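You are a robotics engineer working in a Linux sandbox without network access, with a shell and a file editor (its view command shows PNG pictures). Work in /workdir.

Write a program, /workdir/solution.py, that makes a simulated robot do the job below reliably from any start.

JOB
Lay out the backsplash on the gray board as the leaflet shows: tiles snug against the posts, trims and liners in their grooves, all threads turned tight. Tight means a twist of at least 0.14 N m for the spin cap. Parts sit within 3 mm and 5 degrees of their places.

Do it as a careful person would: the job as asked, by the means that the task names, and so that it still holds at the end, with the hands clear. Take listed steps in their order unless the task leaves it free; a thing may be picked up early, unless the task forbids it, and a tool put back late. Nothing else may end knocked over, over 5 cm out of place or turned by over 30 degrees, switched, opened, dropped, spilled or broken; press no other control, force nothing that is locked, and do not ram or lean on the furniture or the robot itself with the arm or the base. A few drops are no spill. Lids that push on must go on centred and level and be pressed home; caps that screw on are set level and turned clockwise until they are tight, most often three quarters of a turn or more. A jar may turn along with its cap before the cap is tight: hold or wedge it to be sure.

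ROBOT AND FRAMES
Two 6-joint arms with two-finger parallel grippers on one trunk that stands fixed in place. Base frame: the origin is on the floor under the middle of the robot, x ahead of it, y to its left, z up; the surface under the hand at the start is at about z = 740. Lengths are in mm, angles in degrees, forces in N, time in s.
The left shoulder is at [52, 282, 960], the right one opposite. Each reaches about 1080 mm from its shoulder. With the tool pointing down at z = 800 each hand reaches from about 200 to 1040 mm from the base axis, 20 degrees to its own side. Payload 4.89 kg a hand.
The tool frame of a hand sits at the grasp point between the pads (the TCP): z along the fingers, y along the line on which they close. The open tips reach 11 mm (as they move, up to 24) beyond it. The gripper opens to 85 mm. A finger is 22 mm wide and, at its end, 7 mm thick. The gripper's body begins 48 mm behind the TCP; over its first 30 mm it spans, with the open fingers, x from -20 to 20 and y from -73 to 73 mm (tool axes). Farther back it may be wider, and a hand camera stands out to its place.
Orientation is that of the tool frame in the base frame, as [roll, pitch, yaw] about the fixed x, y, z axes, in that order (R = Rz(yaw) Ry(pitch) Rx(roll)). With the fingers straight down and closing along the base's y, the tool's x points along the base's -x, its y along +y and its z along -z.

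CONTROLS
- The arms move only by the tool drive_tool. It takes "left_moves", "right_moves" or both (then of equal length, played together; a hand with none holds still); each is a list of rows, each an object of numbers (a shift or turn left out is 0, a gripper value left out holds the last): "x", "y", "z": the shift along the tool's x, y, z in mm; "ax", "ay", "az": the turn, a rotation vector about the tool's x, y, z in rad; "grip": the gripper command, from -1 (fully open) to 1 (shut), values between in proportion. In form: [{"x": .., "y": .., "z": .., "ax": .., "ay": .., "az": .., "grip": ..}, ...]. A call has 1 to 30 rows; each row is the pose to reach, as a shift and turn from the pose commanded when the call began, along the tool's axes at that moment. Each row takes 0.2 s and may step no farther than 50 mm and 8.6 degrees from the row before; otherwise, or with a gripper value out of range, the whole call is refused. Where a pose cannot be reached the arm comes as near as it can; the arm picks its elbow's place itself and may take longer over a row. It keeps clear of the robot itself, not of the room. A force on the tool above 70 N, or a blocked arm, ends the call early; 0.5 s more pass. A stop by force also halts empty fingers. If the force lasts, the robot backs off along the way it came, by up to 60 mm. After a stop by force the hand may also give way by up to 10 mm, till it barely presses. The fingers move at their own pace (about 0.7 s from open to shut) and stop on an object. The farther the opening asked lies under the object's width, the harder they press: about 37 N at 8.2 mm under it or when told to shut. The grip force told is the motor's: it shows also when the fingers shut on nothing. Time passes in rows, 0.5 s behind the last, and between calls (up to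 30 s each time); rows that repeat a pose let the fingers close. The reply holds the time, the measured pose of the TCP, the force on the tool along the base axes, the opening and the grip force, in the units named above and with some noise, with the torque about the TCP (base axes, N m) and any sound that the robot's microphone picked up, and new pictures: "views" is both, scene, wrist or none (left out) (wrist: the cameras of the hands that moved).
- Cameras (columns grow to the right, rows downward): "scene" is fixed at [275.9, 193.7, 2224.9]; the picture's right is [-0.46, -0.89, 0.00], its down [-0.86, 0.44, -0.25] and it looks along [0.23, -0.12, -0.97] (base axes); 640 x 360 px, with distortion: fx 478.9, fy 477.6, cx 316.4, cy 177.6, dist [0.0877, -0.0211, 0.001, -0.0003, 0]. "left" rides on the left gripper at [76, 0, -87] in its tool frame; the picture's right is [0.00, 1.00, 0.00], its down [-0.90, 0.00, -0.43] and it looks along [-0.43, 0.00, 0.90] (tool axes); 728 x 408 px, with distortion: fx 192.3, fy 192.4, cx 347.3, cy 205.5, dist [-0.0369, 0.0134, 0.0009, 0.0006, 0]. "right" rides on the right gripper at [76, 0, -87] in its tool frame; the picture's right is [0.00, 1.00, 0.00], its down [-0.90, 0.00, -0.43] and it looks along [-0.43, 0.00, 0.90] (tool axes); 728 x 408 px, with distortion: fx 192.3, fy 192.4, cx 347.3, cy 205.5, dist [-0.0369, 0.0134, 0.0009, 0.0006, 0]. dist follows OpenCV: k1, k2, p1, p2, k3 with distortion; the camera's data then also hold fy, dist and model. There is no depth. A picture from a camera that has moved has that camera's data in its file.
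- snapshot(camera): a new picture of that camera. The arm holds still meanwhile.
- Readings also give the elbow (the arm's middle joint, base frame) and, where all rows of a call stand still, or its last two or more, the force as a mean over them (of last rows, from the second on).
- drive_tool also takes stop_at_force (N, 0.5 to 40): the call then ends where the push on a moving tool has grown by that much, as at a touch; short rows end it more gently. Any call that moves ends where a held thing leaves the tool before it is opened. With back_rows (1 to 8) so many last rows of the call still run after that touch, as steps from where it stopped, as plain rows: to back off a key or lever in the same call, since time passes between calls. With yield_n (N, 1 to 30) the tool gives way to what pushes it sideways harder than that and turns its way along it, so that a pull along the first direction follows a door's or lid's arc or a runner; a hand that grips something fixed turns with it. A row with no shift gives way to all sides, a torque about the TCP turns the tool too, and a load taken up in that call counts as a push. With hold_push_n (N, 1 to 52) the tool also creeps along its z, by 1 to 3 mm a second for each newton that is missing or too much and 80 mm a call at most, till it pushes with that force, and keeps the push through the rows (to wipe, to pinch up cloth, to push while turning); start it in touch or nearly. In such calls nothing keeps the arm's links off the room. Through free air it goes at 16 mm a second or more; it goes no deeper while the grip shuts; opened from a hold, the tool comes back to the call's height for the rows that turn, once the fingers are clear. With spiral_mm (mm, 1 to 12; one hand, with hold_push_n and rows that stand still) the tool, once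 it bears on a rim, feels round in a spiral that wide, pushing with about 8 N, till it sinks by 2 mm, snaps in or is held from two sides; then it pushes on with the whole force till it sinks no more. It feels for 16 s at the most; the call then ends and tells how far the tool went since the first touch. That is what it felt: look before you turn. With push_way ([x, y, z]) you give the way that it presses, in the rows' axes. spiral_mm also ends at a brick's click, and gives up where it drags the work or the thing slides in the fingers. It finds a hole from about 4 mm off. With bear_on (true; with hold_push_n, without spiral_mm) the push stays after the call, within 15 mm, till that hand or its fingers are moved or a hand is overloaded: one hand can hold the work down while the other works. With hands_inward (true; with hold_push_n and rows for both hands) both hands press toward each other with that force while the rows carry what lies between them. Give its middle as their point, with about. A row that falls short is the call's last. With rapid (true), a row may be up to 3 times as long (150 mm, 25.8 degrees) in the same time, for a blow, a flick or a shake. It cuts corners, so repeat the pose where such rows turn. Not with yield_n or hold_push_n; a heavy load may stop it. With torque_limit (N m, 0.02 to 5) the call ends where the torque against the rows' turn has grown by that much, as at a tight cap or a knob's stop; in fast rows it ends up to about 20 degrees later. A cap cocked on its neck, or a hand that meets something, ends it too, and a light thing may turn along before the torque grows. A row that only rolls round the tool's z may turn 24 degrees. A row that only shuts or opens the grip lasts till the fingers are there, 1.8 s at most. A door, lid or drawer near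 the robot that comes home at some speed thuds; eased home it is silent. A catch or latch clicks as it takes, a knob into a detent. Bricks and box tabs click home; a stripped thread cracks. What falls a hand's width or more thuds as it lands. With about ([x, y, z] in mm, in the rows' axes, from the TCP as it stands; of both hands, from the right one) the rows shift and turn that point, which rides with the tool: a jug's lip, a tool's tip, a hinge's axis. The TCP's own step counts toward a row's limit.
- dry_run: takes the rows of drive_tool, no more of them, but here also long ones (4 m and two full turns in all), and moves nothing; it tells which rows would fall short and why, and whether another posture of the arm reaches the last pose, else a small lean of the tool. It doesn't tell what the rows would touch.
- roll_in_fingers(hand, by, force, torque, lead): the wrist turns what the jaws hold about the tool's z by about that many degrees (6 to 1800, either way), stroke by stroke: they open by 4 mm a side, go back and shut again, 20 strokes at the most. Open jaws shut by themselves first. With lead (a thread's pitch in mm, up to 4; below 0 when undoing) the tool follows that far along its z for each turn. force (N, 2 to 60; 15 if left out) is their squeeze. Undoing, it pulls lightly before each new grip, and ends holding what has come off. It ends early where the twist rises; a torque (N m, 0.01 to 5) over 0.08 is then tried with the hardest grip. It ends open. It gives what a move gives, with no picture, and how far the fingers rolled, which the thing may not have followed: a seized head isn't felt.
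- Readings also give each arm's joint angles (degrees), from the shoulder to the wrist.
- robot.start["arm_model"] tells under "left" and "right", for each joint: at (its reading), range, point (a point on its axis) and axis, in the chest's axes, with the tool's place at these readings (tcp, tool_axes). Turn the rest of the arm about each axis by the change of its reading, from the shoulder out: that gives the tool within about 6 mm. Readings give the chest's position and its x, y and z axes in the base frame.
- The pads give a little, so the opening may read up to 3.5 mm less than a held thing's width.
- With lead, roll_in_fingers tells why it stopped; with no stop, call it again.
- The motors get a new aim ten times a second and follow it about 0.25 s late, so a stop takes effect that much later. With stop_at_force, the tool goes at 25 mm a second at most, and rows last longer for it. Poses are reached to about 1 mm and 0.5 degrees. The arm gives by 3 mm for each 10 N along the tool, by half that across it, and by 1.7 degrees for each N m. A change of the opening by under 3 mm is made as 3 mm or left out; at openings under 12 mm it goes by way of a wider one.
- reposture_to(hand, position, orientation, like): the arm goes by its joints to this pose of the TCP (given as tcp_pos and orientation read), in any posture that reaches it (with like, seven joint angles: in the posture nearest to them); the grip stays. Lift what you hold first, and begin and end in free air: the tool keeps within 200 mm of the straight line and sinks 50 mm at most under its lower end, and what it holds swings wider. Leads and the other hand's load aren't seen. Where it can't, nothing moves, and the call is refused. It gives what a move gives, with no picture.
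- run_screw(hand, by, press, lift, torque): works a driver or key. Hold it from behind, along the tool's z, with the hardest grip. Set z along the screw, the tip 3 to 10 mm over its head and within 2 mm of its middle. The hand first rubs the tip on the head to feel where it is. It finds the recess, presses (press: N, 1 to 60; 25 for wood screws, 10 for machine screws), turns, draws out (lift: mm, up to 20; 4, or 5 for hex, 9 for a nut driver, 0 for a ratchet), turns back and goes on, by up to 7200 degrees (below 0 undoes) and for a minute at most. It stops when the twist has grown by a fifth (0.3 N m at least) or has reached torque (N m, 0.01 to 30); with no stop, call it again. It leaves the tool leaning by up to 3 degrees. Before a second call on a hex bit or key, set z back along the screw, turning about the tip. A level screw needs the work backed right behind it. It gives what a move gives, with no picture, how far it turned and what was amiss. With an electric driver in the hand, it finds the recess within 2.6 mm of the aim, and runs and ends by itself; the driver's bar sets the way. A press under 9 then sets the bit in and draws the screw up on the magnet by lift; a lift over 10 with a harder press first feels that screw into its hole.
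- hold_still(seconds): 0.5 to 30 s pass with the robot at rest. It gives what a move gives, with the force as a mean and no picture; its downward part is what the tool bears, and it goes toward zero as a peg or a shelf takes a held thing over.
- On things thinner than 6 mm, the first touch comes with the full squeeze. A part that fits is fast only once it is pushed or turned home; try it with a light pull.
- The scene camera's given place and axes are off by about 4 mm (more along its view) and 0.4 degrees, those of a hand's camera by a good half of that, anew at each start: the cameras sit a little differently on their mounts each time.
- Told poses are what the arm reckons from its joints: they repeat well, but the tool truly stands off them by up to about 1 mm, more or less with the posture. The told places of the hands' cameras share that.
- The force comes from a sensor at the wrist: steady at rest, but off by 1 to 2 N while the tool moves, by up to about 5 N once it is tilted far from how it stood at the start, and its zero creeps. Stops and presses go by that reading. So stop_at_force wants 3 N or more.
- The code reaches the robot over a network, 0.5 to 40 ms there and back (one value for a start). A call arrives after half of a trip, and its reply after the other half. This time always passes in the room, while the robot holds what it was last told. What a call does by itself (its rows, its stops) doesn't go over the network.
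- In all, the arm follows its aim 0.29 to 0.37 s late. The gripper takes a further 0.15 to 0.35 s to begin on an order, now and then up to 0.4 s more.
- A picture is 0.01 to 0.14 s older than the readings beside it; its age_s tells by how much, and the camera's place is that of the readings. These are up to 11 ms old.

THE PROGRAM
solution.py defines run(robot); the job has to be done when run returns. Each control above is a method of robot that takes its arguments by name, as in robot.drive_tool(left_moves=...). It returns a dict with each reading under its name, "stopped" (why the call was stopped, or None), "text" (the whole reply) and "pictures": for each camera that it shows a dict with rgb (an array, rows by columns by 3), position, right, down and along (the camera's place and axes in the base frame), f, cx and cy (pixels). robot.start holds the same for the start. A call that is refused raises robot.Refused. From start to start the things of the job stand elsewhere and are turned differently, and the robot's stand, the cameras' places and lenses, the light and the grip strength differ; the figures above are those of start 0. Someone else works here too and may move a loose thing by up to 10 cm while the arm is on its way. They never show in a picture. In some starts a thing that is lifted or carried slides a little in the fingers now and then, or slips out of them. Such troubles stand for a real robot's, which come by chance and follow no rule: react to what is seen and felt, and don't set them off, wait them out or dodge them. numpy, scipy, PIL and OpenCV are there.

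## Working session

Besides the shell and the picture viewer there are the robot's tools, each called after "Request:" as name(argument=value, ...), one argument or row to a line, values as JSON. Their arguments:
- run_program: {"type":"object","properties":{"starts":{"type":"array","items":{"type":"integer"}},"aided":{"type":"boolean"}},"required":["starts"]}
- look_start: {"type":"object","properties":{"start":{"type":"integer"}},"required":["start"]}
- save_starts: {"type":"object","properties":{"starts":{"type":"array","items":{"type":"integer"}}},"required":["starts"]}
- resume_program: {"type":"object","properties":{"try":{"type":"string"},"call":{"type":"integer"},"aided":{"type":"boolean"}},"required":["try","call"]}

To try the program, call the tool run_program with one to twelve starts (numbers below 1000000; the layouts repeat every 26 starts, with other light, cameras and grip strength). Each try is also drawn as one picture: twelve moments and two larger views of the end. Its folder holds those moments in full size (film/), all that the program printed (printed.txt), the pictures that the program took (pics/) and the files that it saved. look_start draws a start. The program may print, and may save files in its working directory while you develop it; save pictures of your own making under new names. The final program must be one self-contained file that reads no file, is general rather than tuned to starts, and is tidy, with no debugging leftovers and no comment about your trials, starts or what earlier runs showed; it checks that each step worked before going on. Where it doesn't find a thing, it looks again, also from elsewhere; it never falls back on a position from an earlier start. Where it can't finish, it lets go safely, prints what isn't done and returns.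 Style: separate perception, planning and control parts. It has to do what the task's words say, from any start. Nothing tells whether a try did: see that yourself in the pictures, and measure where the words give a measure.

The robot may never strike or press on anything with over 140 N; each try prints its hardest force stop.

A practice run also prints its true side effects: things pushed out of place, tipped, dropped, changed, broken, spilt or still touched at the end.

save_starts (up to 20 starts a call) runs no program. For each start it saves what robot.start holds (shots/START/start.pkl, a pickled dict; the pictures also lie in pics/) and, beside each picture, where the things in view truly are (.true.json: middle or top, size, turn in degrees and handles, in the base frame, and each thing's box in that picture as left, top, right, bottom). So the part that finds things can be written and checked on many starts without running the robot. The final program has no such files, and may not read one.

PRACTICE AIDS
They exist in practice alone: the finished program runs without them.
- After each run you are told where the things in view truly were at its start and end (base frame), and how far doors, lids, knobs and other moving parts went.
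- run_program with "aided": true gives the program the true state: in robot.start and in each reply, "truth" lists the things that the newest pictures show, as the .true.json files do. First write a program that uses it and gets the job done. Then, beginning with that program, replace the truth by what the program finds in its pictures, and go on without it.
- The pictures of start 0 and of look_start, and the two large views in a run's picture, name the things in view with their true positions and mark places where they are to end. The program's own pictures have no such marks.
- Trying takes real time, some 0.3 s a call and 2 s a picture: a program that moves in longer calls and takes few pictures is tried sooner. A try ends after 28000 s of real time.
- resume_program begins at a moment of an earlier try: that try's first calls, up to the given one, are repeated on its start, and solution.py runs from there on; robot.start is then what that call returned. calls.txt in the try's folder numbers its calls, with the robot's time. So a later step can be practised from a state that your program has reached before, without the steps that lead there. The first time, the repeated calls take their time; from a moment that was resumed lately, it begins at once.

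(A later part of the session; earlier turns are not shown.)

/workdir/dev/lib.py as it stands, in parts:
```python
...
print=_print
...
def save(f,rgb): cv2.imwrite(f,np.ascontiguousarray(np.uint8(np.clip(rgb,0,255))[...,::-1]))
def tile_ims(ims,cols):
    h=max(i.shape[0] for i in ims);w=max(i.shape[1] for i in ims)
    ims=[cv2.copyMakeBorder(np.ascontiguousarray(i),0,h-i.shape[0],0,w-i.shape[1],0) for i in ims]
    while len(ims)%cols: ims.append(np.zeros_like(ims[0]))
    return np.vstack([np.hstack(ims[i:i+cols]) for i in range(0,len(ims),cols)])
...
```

Request:
run_program(
  starts=[80,81,82,83,84,85,86,87,88,89,90,91],
)

```text
start 80: the program ran to its end; ended at 1629 s after 967 calls; force stops 0; side effects: none; picture: runs/032_start80/film.png
truly, at the start (base frame, mm): leveling post middle [651.0, 522.0, 758.0], turned 120.0 degrees; leveling post middle [798.0, 572.0, 758.0], turned 93.0 degrees; leveling post middle [898.0, 459.0, 758.0], turned -28.0 degrees; teal glazed tile middle [714.0, 401.0, 746.0], turned -85.0 degrees; white glazed tile middle [803.0, -281.0, 746.0], turned -101.0 degrees; white glazed tile middle [470.0, 306.0, 746.0], turned 73.0 degrees; yellow glazed tile middle [723.0, -246.0, 746.0], turned -94.0 degrees; white glazed tile middle [894.0, 359.0, 746.0], turned -109.0 degrees; yellow glazed tile middle [586.0, -228.0, 746.0], turned -82.0 degrees; teal glazed tile middle [791.0, 373.0, 746.0], turned -93.0 degrees; teal glazed tile middle [942.0, -266.0, 746.0], turned -84.0 degrees; brass edge trim middle [849.0, 26.0, 752.0], turned -88.0 degrees; pencil liner middle [900.0, 176.0, 752.0], turned -85.0 degrees; short end trim middle [967.0, 345.0, 752.0], turned -90.0 degrees; pencil liner middle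 [919.0, -80.0, 752.0], turned -87.0 degrees; short end trim middle [1024.0, -398.0, 752.0], turned -92.0 degrees
truly, at the end (base frame, mm): leveling post middle [730.0, -63.0, 767.0], turned 90.0 degrees; teal glazed tile middle [757.0, -114.0, 758.0], turned 90.0 degrees; white glazed tile middle [703.0, -11.0, 758.0], turned -90.0 degrees; white glazed tile middle [703.0, 91.0, 758.0], turned -90.0 degrees; yellow glazed tile middle [703.0, -114.0, 758.0], turned -89.0 degrees; white glazed tile middle [757.0, 194.0, 758.0], turned 91.0 degrees; yellow glazed tile middle [757.0, 91.0, 758.0], turned 90.0 degrees; teal glazed tile middle [703.0, 194.0, 758.0], turned 90.0 degrees; teal glazed tile middle [757.0, -11.0, 758.0], turned 90.0 degrees; brass edge trim middle [671.0, 39.0, 761.0], turned -90.0 degrees; pencil liner middle [792.0, 143.0, 761.0], turned 90.0 degrees; short end trim middle [730.0, 253.0, 761.0], turned -180.0 degrees; pencil liner middle [791.0, -63.0, 761.0], turned -90.0 degrees; short end trim middle [730.0, -173.0, 761.0], turned 0.0 degrees; spin cap middle [730.0, 142.0, 778.0], turned 0.0 degrees; spin cap middle [730.0, -63.0, 778.0], turned 179.0 degrees
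left liner: the liner slipped out of the fingers
Done.

start 81: the program ran to its end; ended at 1397 s after 850 calls; force stops 0; side effects: none; picture: runs/032_start81/film.png
truly, at the start (base frame, mm): leveling post middle [586.0, 511.0, 758.0], turned 156.0 degrees; leveling post middle [775.0, 455.0, 758.0], turned -108.0 degrees; leveling post middle [694.0, 482.0, 758.0], turned 166.0 degrees; teal glazed tile middle [616.0, 359.0, 746.0], turned -67.0 degrees; white glazed tile middle [675.0, -314.0, 746.0], turned -75.0 degrees; white glazed tile middle [385.0, 305.0, 746.0], turned 123.0 degrees; yellow glazed tile middle [543.0, -241.0, 746.0], turned -164.0 degrees; white glazed tile middle [783.0, 344.0, 746.0], turned 97.0 degrees; yellow glazed tile middle [413.0, -338.0, 746.0], turned -39.0 degrees; teal glazed tile middle [702.0, 368.0, 746.0], turned -90.0 degrees; teal glazed tile middle [771.0, -272.0, 746.0], turned -96.0 degrees; brass edge trim middle [771.0, 32.0, 752.0], turned -94.0 degrees; pencil liner middle [849.0, 160.0, 752.0], turned -96.0 degrees; short end trim middle [897.0, 386.0, 752.0], turned -41.0 degrees; pencil liner middle [841.0, -63.0, 752.0], turned -86.0 degrees; short end trim middle [880.0, -315.0, 752.0], turned -71.0 degrees
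truly, at the end (base frame, mm): leveling post middle [630.0, 143.0, 767.0], turned -91.0 degrees; leveling post middle [630.0, 40.0, 767.0], turned 179.0 degrees; teal glazed tile middle [603.0, 195.0, 758.0], turned -90.0 degrees; white glazed tile middle [603.0, -11.0, 758.0], turned 90.0 degrees; white glazed tile middle [603.0, 92.0, 758.0], turned 90.0 degrees; yellow glazed tile middle [603.0, -114.0, 758.0], turned -89.0 degrees; white glazed tile middle [657.0, 195.0, 758.0], turned 91.0 degrees; yellow glazed tile middle [657.0, 92.0, 758.0], turned 90.0 degrees; teal glazed tile middle [657.0, -114.0, 758.0], turned 89.0 degrees; teal glazed tile middle [657.0, -11.0, 758.0], turned -91.0 degrees; brass edge trim middle [570.0, 39.0, 761.0], turned -90.0 degrees; pencil liner middle [692.0, 143.0, 761.0], turned -90.0 degrees; short end trim middle [630.0, 254.0, 761.0], turned 0.0 degrees; pencil liner middle [691.0, -64.0, 761.0], turned -90.0 degrees; short end trim middle [630.0, -173.0, 761.0], turned 0.0 degrees; spin cap middle [630.0, -62.0, 778.0], turned 179.0 degrees
long trim: the long trim slipped out of the fingers
Done.

start 82: the program ran to its end; ended at 1405 s after 894 calls; force stops 0; side effects: none; picture: runs/032_start82/film.png
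truly, at the start (base frame, mm): leveling post middle [539.0, 524.0, 758.0], turned -174.0 degrees; leveling post middle [660.0, 538.0, 758.0], turned 149.0 degrees; leveling post middle [948.0, 505.0, 758.0], turned 46.0 degrees; teal glazed tile middle [633.0, 385.0, 746.0], turned -89.0 degrees; white glazed tile middle [693.0, -294.0, 746.0], turned -85.0 degrees; white glazed tile middle [505.0, 418.0, 746.0], turned 146.0 degrees; yellow glazed tile middle [600.0, -276.0, 746.0], turned -75.0 degrees; white glazed tile middle [812.0, 370.0, 746.0], turned -123.0 degrees; yellow glazed tile middle [465.0, -175.0, 746.0], turned -143.0 degrees; teal glazed tile middle [704.0, 393.0, 746.0], turned -95.0 degrees; teal glazed tile middle [792.0, -277.0, 746.0], turned -177.0 degrees; brass edge trim middle [782.0, 11.0, 752.0], turned -87.0 degrees; pencil liner middle [843.0, 160.0, 752.0], turned -100.0 degrees; short end trim middle [841.0, 478.0, 752.0], turned 2.0 degrees; pencil liner middle [868.0, -58.0, 752.0], turned -94.0 degrees; short end trim middle [847.0, -435.0, 752.0], turned 108.0 degrees
truly, at the end (base frame, mm): teal glazed tile middle [603.0, 194.0, 758.0], turned 90.0 degrees; white glazed tile middle [603.0, -11.0, 758.0], turned 90.0 degrees; white glazed tile middle [603.0, 91.0, 758.0], turned 90.0 degrees; yellow glazed tile middle [657.0, 91.0, 758.0], turned 90.0 degrees; white glazed tile middle [656.0, 194.0, 758.0], turned 91.0 degrees; yellow glazed tile middle [603.0, -115.0, 758.0], turned -89.0 degrees; teal glazed tile middle [656.0, -115.0, 758.0], turned 89.0 degrees; teal glazed tile middle [657.0, -11.0, 758.0], turned -90.0 degrees; brass edge trim middle [571.0, 39.0, 761.0], turned -90.0 degrees; pencil liner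 middle [691.0, 144.0, 761.0], turned 90.0 degrees; short end trim middle [630.0, 253.0, 761.0], turned 0.0 degrees; pencil liner middle [692.0, -64.0, 761.0], turned -90.0 degrees; short end trim middle [629.0, -173.0, 761.0], turned -180.0 degrees; spin cap middle [630.0, 40.0, 778.0], turned 1.0 degrees; spin cap middle [630.0, 142.0, 778.0], turned 1.0 degrees; spin cap middle [630.0, -63.0, 778.0], turned 0.0 degrees
Done.

start 83: the program ran to its end; ended at 1570 s after 945 calls; force stops 0; side effects: none; picture: runs/032_start83/film.png
truly, at the start (base frame, mm): leveling post middle [638.0, 390.0, 758.0], turned -119.0 degrees; leveling post middle [809.0, 529.0, 758.0], turned 20.0 degrees; leveling post middle [882.0, 506.0, 758.0], turned -69.0 degrees; teal glazed tile middle [727.0, 333.0, 746.0], turned -99.0 degrees; white glazed tile middle [805.0, -253.0, 746.0], turned -79.0 degrees; white glazed tile middle [508.0, 316.0, 746.0], turned 173.0 degrees; yellow glazed tile middle [722.0, -257.0, 746.0], turned -83.0 degrees; white glazed tile middle [882.0, 380.0, 746.0], turned -91.0 degrees; yellow glazed tile middle [563.0, -273.0, 746.0], turned 98.0 degrees; teal glazed tile middle [804.0, 375.0, 746.0], turned -88.0 degrees; teal glazed tile middle [880.0, -309.0, 746.0], turned -90.0 degrees; brass edge trim middle [851.0, 22.0, 752.0], turned -88.0 degrees; pencil liner middle [949.0, 166.0, 752.0], turned 100.0 degrees; short end trim middle [1012.0, 361.0, 752.0], turned 154.0 degrees; pencil liner middle [952.0, -102.0, 752.0], turned -95.0 degrees; short end trim middle [1026.0, -286.0, 752.0], turned -106.0 degrees
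truly, at the end (base frame, mm): leveling post middle [730.0, -63.0, 767.0], turned 0.0 degrees; teal glazed tile middle [703.0, 194.0, 758.0], turned 90.0 degrees; white glazed tile middle [703.0, -11.0, 758.0], turned 91.0 degrees; white glazed tile middle [703.0, 92.0, 758.0], turned 90.0 degrees; yellow glazed tile middle [704.0, -114.0, 758.0], turned 91.0 degrees; white glazed tile middle [757.0, 195.0, 758.0], turned 91.0 degrees; yellow glazed tile middle [757.0, 92.0, 758.0], turned -90.0 degrees; teal glazed tile middle [757.0, -114.0, 758.0], turned 90.0 degrees; teal glazed tile middle [757.0, -11.0, 758.0], turned 90.0 degrees; brass edge trim middle [670.0, 39.0, 761.0], turned -90.0 degrees; pencil liner middle [791.0, 143.0, 761.0], turned 90.0 degrees; short end trim middle [731.0, 253.0, 761.0], turned 180.0 degrees; pencil liner middle [792.0, -63.0, 761.0], turned -90.0 degrees; short end trim middle [730.0, -173.0, 761.0], turned -180.0 degrees; spin cap middle [730.0, 143.0, 778.0], turned -180.0 degrees; spin cap middle [730.0, 40.0, 778.0], turned -1.0 degrees
back tile 2 (yellow): the yellow tile is not where it was put
Done.

start 84: the program ran to its end; ended at 1441 s after 868 calls; force stops 0; side effects: none; picture: runs/032_start84/film.png
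truly, at the start (base frame, mm): leveling post middle [619.0, 499.0, 758.0], turned -143.0 degrees; leveling post middle [792.0, 579.0, 758.0], turned -107.0 degrees; leveling post middle [787.0, 477.0, 758.0], turned -61.0 degrees; teal glazed tile middle [683.0, 382.0, 746.0], turned -97.0 degrees; white glazed tile middle [751.0, -278.0, 746.0], turned -91.0 degrees; white glazed tile middle [503.0, 270.0, 746.0], turned -82.0 degrees; yellow glazed tile middle [633.0, -258.0, 746.0], turned -91.0 degrees; white glazed tile middle [863.0, 358.0, 746.0], turned -87.0 degrees; yellow glazed tile middle [546.0, -274.0, 746.0], turned 73.0 degrees; teal glazed tile middle [765.0, 372.0, 746.0], turned -82.0 degrees; teal glazed tile middle [951.0, -212.0, 746.0], turned 23.0 degrees; brass edge trim middle [799.0, 75.0, 752.0], turned -92.0 degrees; pencil liner middle [903.0, 183.0, 752.0], turned 83.0 degrees; short end trim middle [1012.0, 383.0, 752.0], turned 160.0 degrees; pencil liner middle [927.0, -39.0, 752.0], turned -88.0 degrees; short end trim middle [936.0, -367.0, 752.0], turned 88.0 degrees
truly, at the end (base frame, mm): leveling post middle [680.0, -63.0, 767.0], turned -90.0 degrees; teal glazed tile middle [653.0, 194.0, 758.0], turned 90.0 degrees; white glazed tile middle [653.0, -11.0, 758.0], turned -90.0 degrees; white glazed tile middle [653.0, 91.0, 758.0], turned -90.0 degrees; yellow glazed tile middle [653.0, -114.0, 758.0], turned -89.0 degrees; white glazed tile middle [707.0, 194.0, 758.0], turned 91.0 degrees; yellow glazed tile middle [707.0, 91.0, 758.0], turned 90.0 degrees; teal glazed tile middle [707.0, -114.0, 758.0], turned -90.0 degrees; teal glazed tile middle [707.0, -11.0, 758.0], turned 90.0 degrees; brass edge trim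 middle [620.0, 39.0, 761.0], turned -90.0 degrees; pencil liner middle [741.0, 144.0, 761.0], turned 90.0 degrees; short end trim middle [680.0, 253.0, 761.0], turned 180.0 degrees; pencil liner middle [742.0, -63.0, 761.0], turned -90.0 degrees; short end trim middle [680.0, -173.0, 761.0], turned -180.0 degrees; spin cap middle [680.0, -63.0, 778.0], turned -180.0 degrees; spin cap middle [680.0, 40.0, 778.0], turned -180.0 degrees
Done.

start 85: the program ran to its end; ended at 1542 s after 931 calls; force stops 0; side effects: none; picture: runs/032_start85/film.png
truly, at the start (base frame, mm): leveling post middle [849.0, 520.0, 758.0], turned 171.0 degrees; leveling post middle [742.0, 431.0, 758.0], turned 168.0 degrees; leveling post middle [768.0, 511.0, 758.0], turned -58.0 degrees; teal glazed tile middle [728.0, 277.0, 746.0], turned -93.0 degrees; white glazed tile middle [804.0, -318.0, 746.0], turned -85.0 degrees; white glazed tile middle [530.0, 217.0, 746.0], turned 57.0 degrees; yellow glazed tile middle [720.0, -427.0, 746.0], turned -100.0 degrees; white glazed tile middle [888.0, 320.0, 746.0], turned -82.0 degrees; yellow glazed tile middle [485.0, -291.0, 746.0], turned -165.0 degrees; teal glazed tile middle [804.0, 332.0, 746.0], turned -84.0 degrees; teal glazed tile middle [902.0, -282.0, 746.0], turned 173.0 degrees; brass edge trim middle [868.0, -29.0, 752.0], turned -86.0 degrees; pencil liner middle [940.0, 141.0, 752.0], turned -105.0 degrees; short end trim middle [1006.0, 275.0, 752.0], turned 13.0 degrees; pencil liner middle [942.0, -81.0, 752.0], turned -95.0 degrees; short end trim middle [1042.0, -383.0, 752.0], turned -20.0 degrees
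truly, at the end (base frame, mm): leveling post middle [730.0, 93.0, 767.0], turned 179.0 degrees; teal glazed tile middle [704.0, 145.0, 758.0], turned 89.0 degrees; white glazed tile middle [703.0, -61.0, 758.0], turned 90.0 degrees; white glazed tile middle [703.0, 42.0, 758.0], turned -90.0 degrees; yellow glazed tile middle [757.0, 42.0, 758.0], turned 90.0 degrees; white glazed tile middle [757.0, 145.0, 758.0], turned -89.0 degrees; yellow glazed tile middle [703.0, -164.0, 758.0], turned -90.0 degrees; teal glazed tile middle [756.0, -164.0, 758.0], turned -90.0 degrees; teal glazed tile middle [757.0, -62.0, 758.0], turned -90.0 degrees; brass edge trim middle [671.0, -11.0, 761.0], turned -90.0 degrees; pencil liner middle [792.0, 93.0, 761.0], turned 90.0 degrees; short end trim middle [730.0, 203.0, 761.0], turned 0.0 degrees; pencil liner middle [792.0, -113.0, 761.0], turned -90.0 degrees; short end trim middle [729.0, -223.0, 761.0], turned 0.0 degrees; spin cap middle [730.0, 93.0, 778.0], turned 0.0 degrees; spin cap middle [730.0, -113.0, 778.0], turned -1.0 degrees
Done.

start 86: the program ran to its end; ended at 1473 s after 876 calls; force stops 0; side effects: none; picture: runs/032_start86/film.png
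truly, at the start (base frame, mm): leveling post middle [777.0, 432.0, 758.0], turned -156.0 degrees; leveling post middle [735.0, 524.0, 758.0], turned 1.0 degrees; leveling post middle [862.0, 499.0, 758.0], turned -68.0 degrees; teal glazed tile middle [612.0, 453.0, 746.0], turned -68.0 degrees; white glazed tile middle [801.0, -285.0, 746.0], turned -93.0 degrees; white glazed tile middle [496.0, 252.0, 746.0], turned -170.0 degrees; yellow glazed tile middle [700.0, -254.0, 746.0], turned -104.0 degrees; white glazed tile middle [897.0, 395.0, 746.0], turned -99.0 degrees; yellow glazed tile middle [491.0, -277.0, 746.0], turned -178.0 degrees; teal glazed tile middle [717.0, 330.0, 746.0], turned -96.0 degrees; teal glazed tile middle [900.0, -383.0, 746.0], turned 115.0 degrees; brass edge trim middle [852.0, 24.0, 752.0], turned -90.0 degrees; pencil liner middle [918.0, 150.0, 752.0], turned -97.0 degrees; short end trim middle [1012.0, 379.0, 752.0], turned -96.0 degrees; pencil liner middle [925.0, -71.0, 752.0], turned -96.0 degrees; short end trim middle [1033.0, -327.0, 752.0], turned 68.0 degrees
truly, at the end (base frame, mm): leveling post middle [730.0, -63.0, 767.0], turned -1.0 degrees; teal glazed tile middle [757.0, -114.0, 758.0], turned -90.0 degrees; white glazed tile middle [703.0, -11.0, 758.0], turned -90.0 degrees; white glazed tile middle [703.0, 92.0, 758.0], turned 90.0 degrees; yellow glazed tile middle [703.0, -114.0, 758.0], turned -90.0 degrees; white glazed tile middle [757.0, 195.0, 758.0], turned 91.0 degrees; yellow glazed tile middle [757.0, 92.0, 758.0], turned -90.0 degrees; teal glazed tile middle [703.0, 195.0, 758.0], turned 90.0 degrees; teal glazed tile middle [757.0, -11.0, 758.0], turned -90.0 degrees; brass edge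 trim middle [670.0, 39.0, 761.0], turned -90.0 degrees; pencil liner middle [792.0, 143.0, 761.0], turned -90.0 degrees; short end trim middle [730.0, 253.0, 761.0], turned -180.0 degrees; pencil liner middle [792.0, -63.0, 761.0], turned -90.0 degrees; short end trim middle [729.0, -173.0, 761.0], turned 0.0 degrees; spin cap middle [730.0, -63.0, 778.0], turned 2.0 degrees; spin cap middle [730.0, 143.0, 778.0], turned -1.0 degrees
Done.

start 87: the program ran to its end; ended at 1478 s after 921 calls; force stops 0; side effects: none; picture: runs/032_start87/film.png
truly, at the start (base frame, mm): leveling post middle [662.0, 460.0, 758.0], turned -106.0 degrees; leveling post middle [801.0, 462.0, 758.0], turned 17.0 degrees; leveling post middle [903.0, 450.0, 758.0], turned -24.0 degrees; teal glazed tile middle [731.0, 377.0, 746.0], turned -85.0 degrees; white glazed tile middle [809.0, -259.0, 746.0], turned -101.0 degrees; white glazed tile middle [530.0, 302.0, 746.0], turned 123.0 degrees; yellow glazed tile middle [715.0, -322.0, 746.0], turned -106.0 degrees; white glazed tile middle [915.0, 348.0, 746.0], turned 89.0 degrees; yellow glazed tile middle [577.0, -298.0, 746.0], turned 152.0 degrees; teal glazed tile middle [828.0, 369.0, 746.0], turned -75.0 degrees; teal glazed tile middle [917.0, -282.0, 746.0], turned 90.0 degrees; brass edge trim middle [864.0, 26.0, 752.0], turned -94.0 degrees; pencil liner middle [935.0, 160.0, 752.0], turned -90.0 degrees; short end trim middle [1016.0, 416.0, 752.0], turned -136.0 degrees; pencil liner middle [911.0, -103.0, 752.0], turned -87.0 degrees; short end trim middle [1068.0, -354.0, 752.0], turned -17.0 degrees
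truly, at the end (base frame, mm): leveling post middle [730.0, -63.0, 767.0], turned -2.0 degrees; teal glazed tile middle [703.0, 194.0, 758.0], turned 90.0 degrees; white glazed tile middle [703.0, -11.0, 758.0], turned -90.0 degrees; white glazed tile middle [703.0, 91.0, 758.0], turned 90.0 degrees; yellow glazed tile middle [703.0, -115.0, 758.0], turned -89.0 degrees; white glazed tile middle [757.0, 194.0, 758.0], turned -89.0 degrees; yellow glazed tile middle [757.0, 91.0, 758.0], turned -90.0 degrees; teal glazed tile middle [757.0, -115.0, 758.0], turned -90.0 degrees; teal glazed tile middle [757.0, -11.0, 758.0], turned -90.0 degrees; brass edge trim middle [670.0, 39.0, 761.0], turned -90.0 degrees; pencil liner middle [791.0, 143.0, 761.0], turned -90.0 degrees; short end trim middle [730.0, 254.0, 761.0], turned 180.0 degrees; pencil liner middle [792.0, -63.0, 761.0], turned -90.0 degrees; short end trim middle [729.0, -173.0, 761.0], turned 0.0 degrees; spin cap middle [730.0, 142.0, 778.0], turned 0.0 degrees; spin cap middle [730.0, 40.0, 778.0], turned 178.0 degrees
back tile 1 (white): the white tile slipped out of the fingers
Done.

start 88: the program ran to its end; ended at 1453 s after 923 calls; force stops 0; side effects: none; picture: runs/032_start88/film.png
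truly, at the start (base frame, mm): leveling post middle [624.0, 493.0, 758.0], turned -138.0 degrees; leveling post middle [701.0, 546.0, 758.0], turned 44.0 degrees; leveling post middle [818.0, 478.0, 758.0], turned 31.0 degrees; teal glazed tile middle [679.0, 377.0, 746.0], turned -95.0 degrees; white glazed tile middle [762.0, -286.0, 746.0], turned -84.0 degrees; white glazed tile middle [533.0, 295.0, 746.0], turned -133.0 degrees; yellow glazed tile middle [660.0, -245.0, 746.0], turned 8.0 degrees; white glazed tile middle [825.0, 345.0, 746.0], turned -90.0 degrees; yellow glazed tile middle [425.0, -230.0, 746.0], turned 82.0 degrees; teal glazed tile middle [752.0, 340.0, 746.0], turned -89.0 degrees; teal glazed tile middle [849.0, -317.0, 746.0], turned -80.0 degrees; brass edge trim middle [849.0, 51.0, 752.0], turned -91.0 degrees; pencil liner middle [915.0, 142.0, 752.0], turned -94.0 degrees; short end trim middle [897.0, 360.0, 752.0], turned -89.0 degrees; pencil liner middle [897.0, -99.0, 752.0], turned -84.0 degrees; short end trim middle [1026.0, -245.0, 752.0], turned -125.0 degrees
truly, at the end (base frame, mm): leveling post middle [680.0, -62.0, 767.0], turned 0.0 degrees; teal glazed tile middle [707.0, -114.0, 758.0], turned 90.0 degrees; white glazed tile middle [652.0, -11.0, 758.0], turned 89.0 degrees; white glazed tile middle [653.0, 92.0, 758.0], turned 90.0 degrees; yellow glazed tile middle [653.0, -114.0, 758.0], turned 91.0 degrees; white glazed tile middle [706.0, 195.0, 758.0], turned 91.0 degrees; yellow glazed tile middle [707.0, 92.0, 758.0], turned 90.0 degrees; teal glazed tile middle [653.0, 194.0, 758.0], turned 90.0 degrees; teal glazed tile middle [707.0, -11.0, 758.0], turned 90.0 degrees; brass edge trim middle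 [620.0, 40.0, 761.0], turned -90.0 degrees; pencil liner middle [741.0, 143.0, 761.0], turned -90.0 degrees; short end trim middle [681.0, 254.0, 761.0], turned 180.0 degrees; pencil liner middle [742.0, -63.0, 761.0], turned -90.0 degrees; short end trim middle [680.0, -174.0, 761.0], turned 180.0 degrees; spin cap middle [680.0, -62.0, 778.0], turned -179.0 degrees; spin cap middle [680.0, 143.0, 778.0], turned 179.0 degrees
back tile 3 (teal): the teal tile slipped out of the fingers
Done.

start 89: the program ran to its end; ended at 1388 s after 869 calls; force stops 0; side effects: none; picture: runs/032_start89/film.png
truly, at the start (base frame, mm): leveling post middle [678.0, 504.0, 758.0], turned 171.0 degrees; leveling post middle [834.0, 488.0, 758.0], turned -92.0 degrees; leveling post middle [905.0, 476.0, 758.0], turned -76.0 degrees; teal glazed tile middle [726.0, 377.0, 746.0], turned -76.0 degrees; white glazed tile middle [793.0, -246.0, 746.0], turned -93.0 degrees; white glazed tile middle [543.0, 337.0, 746.0], turned 114.0 degrees; yellow glazed tile middle [713.0, -253.0, 746.0], turned -90.0 degrees; white glazed tile middle [879.0, 338.0, 746.0], turned -84.0 degrees; yellow glazed tile middle [569.0, -229.0, 746.0], turned 164.0 degrees; teal glazed tile middle [804.0, 360.0, 746.0], turned -90.0 degrees; teal glazed tile middle [883.0, -341.0, 746.0], turned 179.0 degrees; brass edge trim middle [898.0, 57.0, 752.0], turned -92.0 degrees; pencil liner middle [943.0, 170.0, 752.0], turned -86.0 degrees; short end trim middle [997.0, 326.0, 752.0], turned -21.0 degrees; pencil liner middle [846.0, 46.0, 752.0], turned -91.0 degrees; short end trim middle [917.0, -244.0, 752.0], turned -20.0 degrees
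truly, at the end (base frame, mm): leveling post middle [730.0, -63.0, 767.0], turned -91.0 degrees; teal glazed tile middle [703.0, 195.0, 758.0], turned -90.0 degrees; white glazed tile middle [703.0, -11.0, 758.0], turned -90.0 degrees; white glazed tile middle [704.0, 92.0, 758.0], turned 91.0 degrees; yellow glazed tile middle [703.0, -114.0, 758.0], turned -89.0 degrees; white glazed tile middle [756.0, 195.0, 758.0], turned -89.0 degrees; yellow glazed tile middle [757.0, 92.0, 758.0], turned -90.0 degrees; teal glazed tile middle [757.0, -114.0, 758.0], turned 89.0 degrees; teal glazed tile middle [757.0, -11.0, 758.0], turned -90.0 degrees; brass edge trim middle [670.0, 39.0, 761.0], turned -90.0 degrees; pencil liner middle [792.0, -63.0, 761.0], turned -90.0 degrees; short end trim middle [730.0, 253.0, 761.0], turned 0.0 degrees; pencil liner middle [792.0, 143.0, 761.0], turned -90.0 degrees; short end trim middle [729.0, -173.0, 761.0], turned -1.0 degrees; spin cap middle [730.0, 143.0, 778.0], turned 1.0 degrees; spin cap middle [731.0, 40.0, 778.0], turned 179.0 degrees
Done.

start 90: the program ran to its end; ended at 1432 s after 865 calls; force stops 0; side effects: none; picture: runs/032_start90/film.png
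truly, at the start (base frame, mm): leveling post middle [592.0, 413.0, 758.0], turned -167.0 degrees; leveling post middle [755.0, 374.0, 758.0], turned 127.0 degrees; leveling post middle [779.0, 506.0, 758.0], turned 52.0 degrees; teal glazed tile middle [668.0, 256.0, 746.0], turned -105.0 degrees; white glazed tile middle [731.0, -360.0, 746.0], turned 94.0 degrees; white glazed tile middle [556.0, 233.0, 746.0], turned 137.0 degrees; yellow glazed tile middle [638.0, -350.0, 746.0], turned 62.0 degrees; white glazed tile middle [831.0, 249.0, 746.0], turned -91.0 degrees; yellow glazed tile middle [405.0, -323.0, 746.0], turned 164.0 degrees; teal glazed tile middle [757.0, 231.0, 746.0], turned -82.0 degrees; teal glazed tile middle [867.0, -354.0, 746.0], turned -107.0 degrees; brass edge trim middle [805.0, -74.0, 752.0], turned -87.0 degrees; pencil liner middle [888.0, 120.0, 752.0], turned -91.0 degrees; short end trim middle [991.0, 341.0, 752.0], turned 162.0 degrees; pencil liner middle [903.0, -111.0, 752.0], turned -89.0 degrees; short end trim middle [883.0, -515.0, 752.0], turned 171.0 degrees
truly, at the end (base frame, mm): teal glazed tile middle [653.0, 94.0, 758.0], turned 90.0 degrees; white glazed tile middle [653.0, -111.0, 758.0], turned -90.0 degrees; white glazed tile middle [653.0, -9.0, 758.0], turned 90.0 degrees; yellow glazed tile middle [653.0, -214.0, 758.0], turned 91.0 degrees; white glazed tile middle [707.0, 94.0, 758.0], turned -90.0 degrees; yellow glazed tile middle [707.0, -9.0, 758.0], turned -90.0 degrees; teal glazed tile middle [707.0, -214.0, 758.0], turned -91.0 degrees; teal glazed tile middle [707.0, -111.0, 758.0], turned -90.0 degrees; brass edge trim middle [621.0, -61.0, 761.0], turned -90.0 degrees; pencil liner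 middle [741.0, 42.0, 761.0], turned -90.0 degrees; short end trim middle [680.0, -273.0, 761.0], turned 180.0 degrees; pencil liner middle [742.0, -163.0, 761.0], turned -90.0 degrees; short end trim middle [679.0, 153.0, 761.0], turned -180.0 degrees; spin cap middle [680.0, -162.0, 778.0], turned -2.0 degrees; spin cap middle [680.0, 43.0, 778.0], turned -1.0 degrees; spin cap middle [680.0, -60.0, 778.0], turned 176.0 degrees
Done.

start 91: the program ran to its end; ended at 1514 s after 926 calls; force stops 0; side effects: none; picture: runs/032_start91/film.png
truly, at the start (base frame, mm): leveling post middle [553.0, 525.0, 758.0], turned -161.0 degrees; leveling post middle [587.0, 420.0, 758.0], turned 97.0 degrees; leveling post middle [764.0, 576.0, 758.0], turned -157.0 degrees; teal glazed tile middle [652.0, 421.0, 746.0], turned -91.0 degrees; white glazed tile middle [679.0, -356.0, 746.0], turned -88.0 degrees; white glazed tile middle [451.0, 442.0, 746.0], turned -73.0 degrees; yellow glazed tile middle [708.0, -197.0, 746.0], turned -84.0 degrees; white glazed tile middle [853.0, 411.0, 746.0], turned -94.0 degrees; yellow glazed tile middle [463.0, -120.0, 746.0], turned -118.0 degrees; teal glazed tile middle [738.0, 433.0, 746.0], turned -102.0 degrees; teal glazed tile middle [820.0, -270.0, 746.0], turned -101.0 degrees; brass edge trim middle [837.0, 71.0, 752.0], turned -92.0 degrees; pencil liner middle [895.0, 240.0, 752.0], turned -102.0 degrees; short end trim middle [1016.0, 402.0, 752.0], turned -164.0 degrees; pencil liner middle [888.0, -45.0, 752.0], turned -95.0 degrees; short end trim middle [994.0, -261.0, 752.0], turned -141.0 degrees
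truly, at the end (base frame, mm): leveling post middle [680.0, -13.0, 767.0], turned 179.0 degrees; teal glazed tile middle [653.0, 244.0, 758.0], turned 90.0 degrees; white glazed tile middle [653.0, 39.0, 758.0], turned 90.0 degrees; white glazed tile middle [707.0, 244.0, 758.0], turned 91.0 degrees; yellow glazed tile middle [653.0, -64.0, 758.0], turned -89.0 degrees; white glazed tile middle [653.0, 142.0, 758.0], turned 90.0 degrees; yellow glazed tile middle [707.0, 142.0, 758.0], turned -90.0 degrees; teal glazed tile middle [707.0, -64.0, 758.0], turned 89.0 degrees; teal glazed tile middle [707.0, 39.0, 758.0], turned -90.0 degrees; brass edge trim middle [620.0, 89.0, 761.0], turned -90.0 degrees; pencil liner middle [742.0, 193.0, 761.0], turned 90.0 degrees; short end trim middle [680.0, 303.0, 761.0], turned -180.0 degrees; pencil liner middle [741.0, -13.0, 761.0], turned -90.0 degrees; short end trim middle [679.0, -123.0, 761.0], turned 180.0 degrees; spin cap middle [680.0, 193.0, 778.0], turned 179.0 degrees; spin cap middle [680.0, 90.0, 778.0], turned 178.0 degrees
left short trim: the short trim slipped out of the fingers
Done.
```

```bash
cd /workdir && grep -n "DEV\|truth\|log(\|open(" solution.py; cd dev && python3 - <<'E'
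from lib import *
ims=[]
for s in range(80,92):
    d=f'../runs/032_start{s}'
    f=cv2.imread(d+'/film.png'); 
    fs=sorted(glob.glob(d+'/film/*.png'))
    if s==80: print(f.shape,fs[-3:], len(glob.glob(d+'/pics/*.png')))
    ims.append(cv2.imread(fs[-1])[...,::-1])
save('../tmp/a.png',tile_ims([cv2.resize(i,None,fx=0.75,fy=0.75,interpolation=cv2.INTER_AREA) for i in ims],4))
E
ls ../runs/032_start83/pics/*.png | sed 's/.*\///' | tr '\n' ' '
```

```text
339:        red, green, blue = np.log((self.rgb + 8) / (self._table_colour() + 8)).transpose(2, 0, 1)
349:        brown = (abs(np.log(red / green) - 0.32) < 0.15) & (abs(np.log(green / blue) - 0.36) < 0.17)
(1000, 1280, 3) ['../runs/032_start80/film/09_1151s.png', '../runs/032_start80/film/10_1344s.png', '../runs/032_start80/film/11_1629s.png'] 137
000_left.png 000_right.png 000_scene.png 002_left.png 004_left.png 007_left.png 009_right.png 011_right.png 014_right.png 024_left.png 027_left.png 029_left.png 032_left.png 044_right.png 047_right.png 049_right.png 052_right.png 054_right.png 058_left.png 062_left.png 082_left.png 086_left.png 094_left.png 1002_left.png 1004_left.png 110_left.png 112_left.png 116_left.png 136_left.png 140_left.png 145_left.png 157_left.png 160_left.png 163_left.png 184_right.png 188_right.png 193_right.png 206_right.png 211_left.png 214_left.png 223_left.png 235_left.png 242_left.png 244_left.png 248_left.png 255_left.png 267_left.png 277_left.png 281_right.png 284_right.png 293_right.png 306_right.png 317_right.png 319_right.png 323_right.png 334_right.png 346_right.png 358_right.png 362_left.png 365_left.png 375_left.png 382_left.png 394_left.png 398_right.png 401_right.png 410_right.png 423_right.png 429_left.png 435_left.png 437_left.png 439_left.png 441_left.png 443_left.png 445_left.png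 448_left.png 455_left.png 464_left.png 475_left.png 480_right.png 483_right.png 491_right.png 503_right.png 515_right.png 519_left.png 522_left.png 533_left.png 541_left.png 553_right.png 557_left.png 559_left.png 562_right.png 565_right.png 572_right.png 615_right.png 617_right.png 620_right.png 629_right.png 672_right.png 674_right.png 677_right.png 684_right.png 725_right.png 728_left.png 731_left.png 747_left.png 750_left.png 764_left.png 768_left.png 773_left.png 780_left.png 783_right.png 786_right.png 804_right.png 807_right.png 823_right.png 826_right.png 831_right.png 842_right.png 845_left.png 848_left.png 869_left.png 872_left.png 877_left.png 888_left.png 890_left.png 893_left.png 914_left.png 917_left.png 923_left.png 935_left.png 938_right.png 941_right.png 959_right.png 962_right.png 980_right.png 983_right.png 988_right.png 999_right.png 
```

View /workdir/runs/032_start83/film.png

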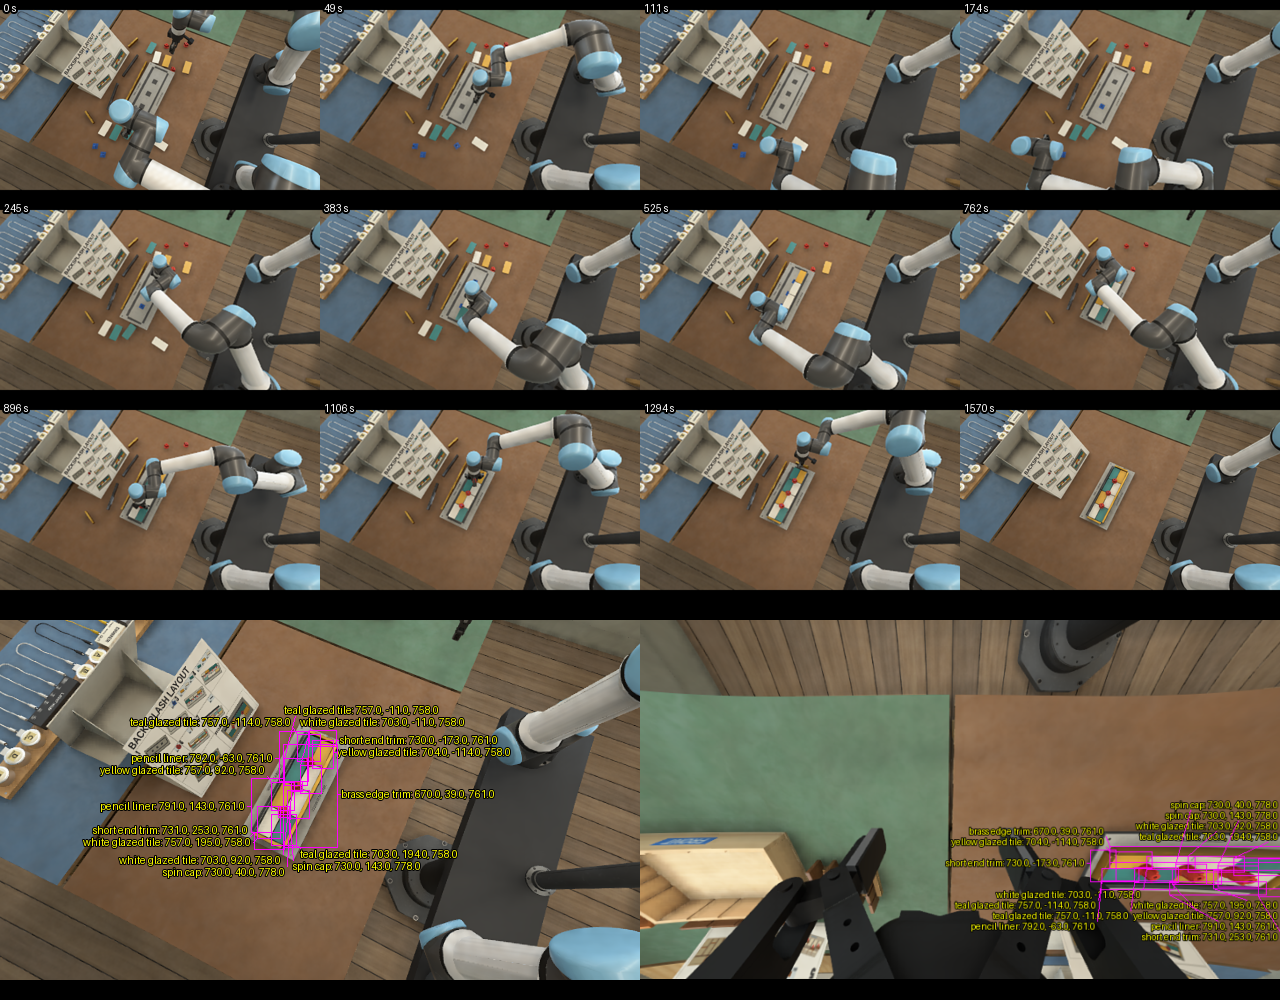

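```bash
cd /workdir/dev && python3 - <<'E'
from lib import *
ims=[]
for s in range(80,92):
    fs=sorted(glob.glob(f'../runs/032_start{s}/pics/*.png'),key=lambda f:int(f.split('/')[-1].split('_')[0]))
    im=cv2.imread(fs[-1])[...,::-1][110:300,170:700][::-1,::-1].copy()
    cv2.putText(im,str(s),(5,20),0,0.7,(255,255,0),2); ims.append(im)
save('../tmp/a.png',tile_ims(ims,3))
ims=[cv2.imread(f'../runs/032_start83/pics/{n}.png')[...,::-1] for n in ('410_right','423_right','429_left','435_left','437_left','448_left')]
save('../tmp/b.png',tile_ims([cv2.resize(i,None,fx=0.7,fy=0.7,interpolation=cv2.INTER_AREA) for i in ims],3))
E
```

```text
(no output)
```

View /workdir/tmp/a.png

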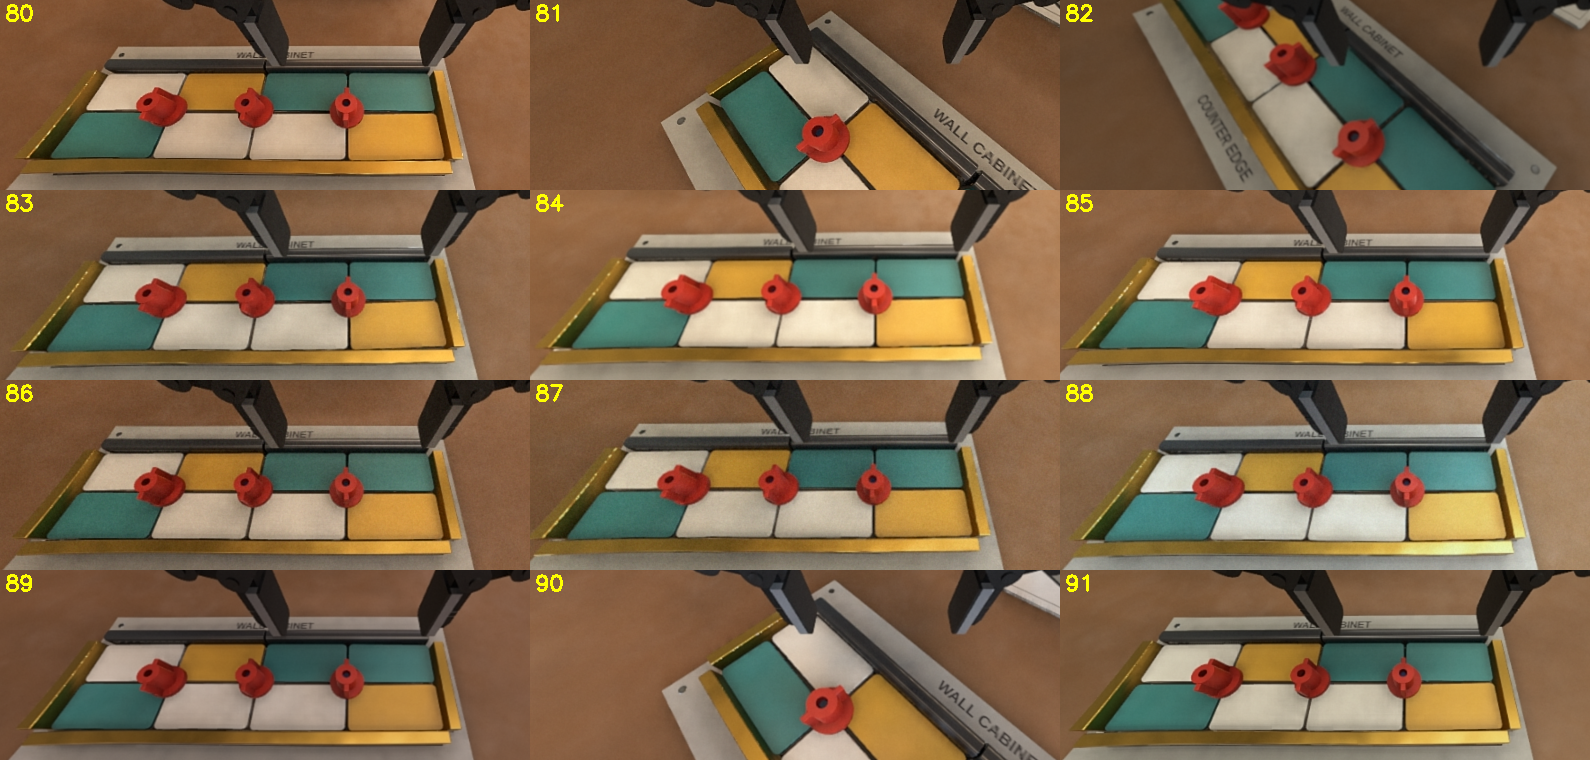

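View /workdir/tmp/b.png

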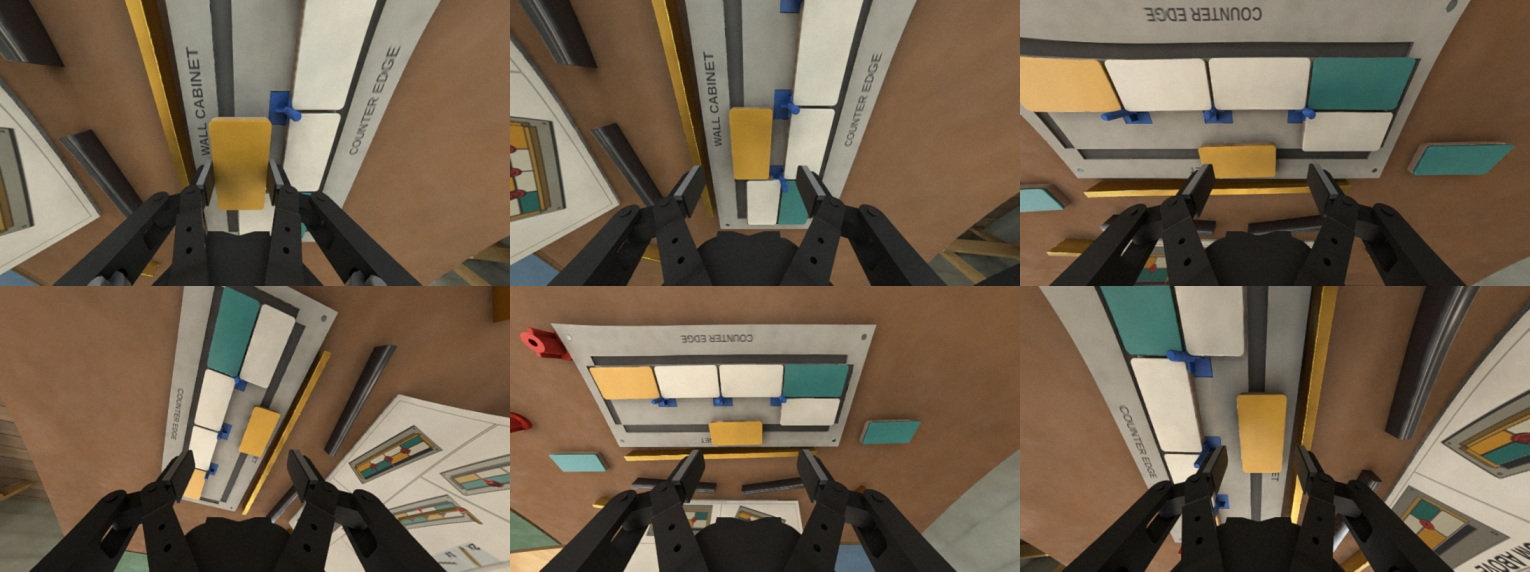

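```bash
cd /workdir/dev && python3 - <<'E'
from lib import *
fs=sorted(glob.glob('../runs/032_start81/pics/*.png'),key=lambda f:int(f.split('/')[-1].split('_')[0]))
save('../tmp/a.png',tile_ims([cv2.imread(f)[...,::-1][::-1,::-1] for f in fs[-4:-2]],2))
E
cd /workdir; md5sum solution.py old/final_b.py runs/032_start91/solution.py; python3 dev/lint.py; awk 'length>120' solution.py | wc -l; grep -n "print(" solution.py; grep -n "^import\|^from" solution.py; grep -n -i "#.*\(trial\|start [0-9]\|earlier\|debug\|todo\)" solution.py; ls dev/hook.py 2>&1
```

```text
e93656061183b48a1e710c1f89a71c80  solution.py
e93656061183b48a1e710c1f89a71c80  old/final_b.py
e93656061183b48a1e710c1f89a71c80  runs/032_start91/solution.py
0
1866:                print(f'{slot.name}: {setback}')
1878:        print('Not done: ' + ', '.join(missing) if missing else 'Done.')
1887:        print(f'Giving up: {trouble}')
6:import collections
7:import contextlib
8:import copy
9:import functools
10:import itertools
12:import cv2
13:import numpy as np
14:from scipy import ndimage, optimize
15:from scipy.spatial.transform import Rotation
ls: cannot access 'dev/hook.py': No such file or directory
```

View /workdir/tmp/a.png

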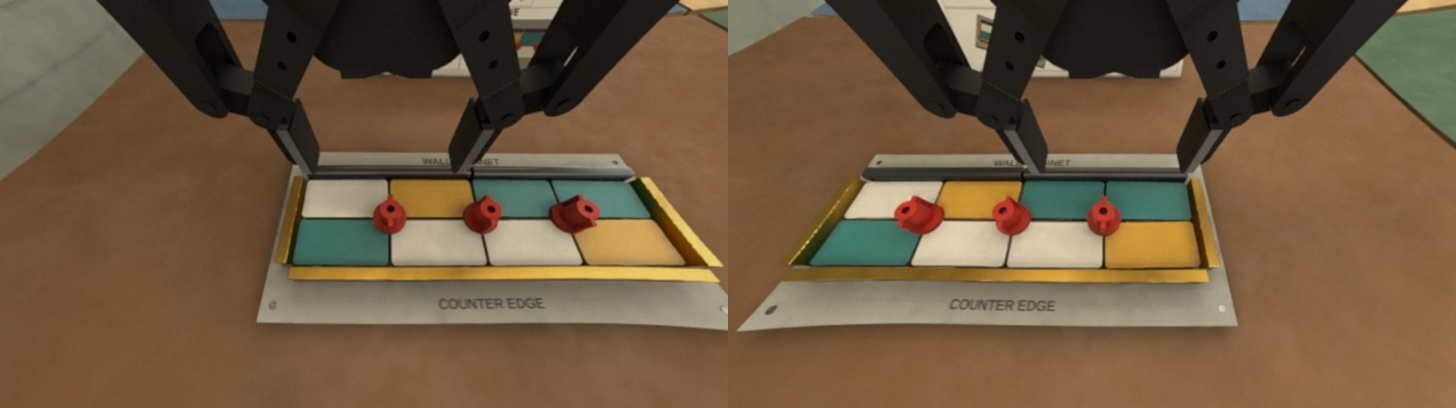

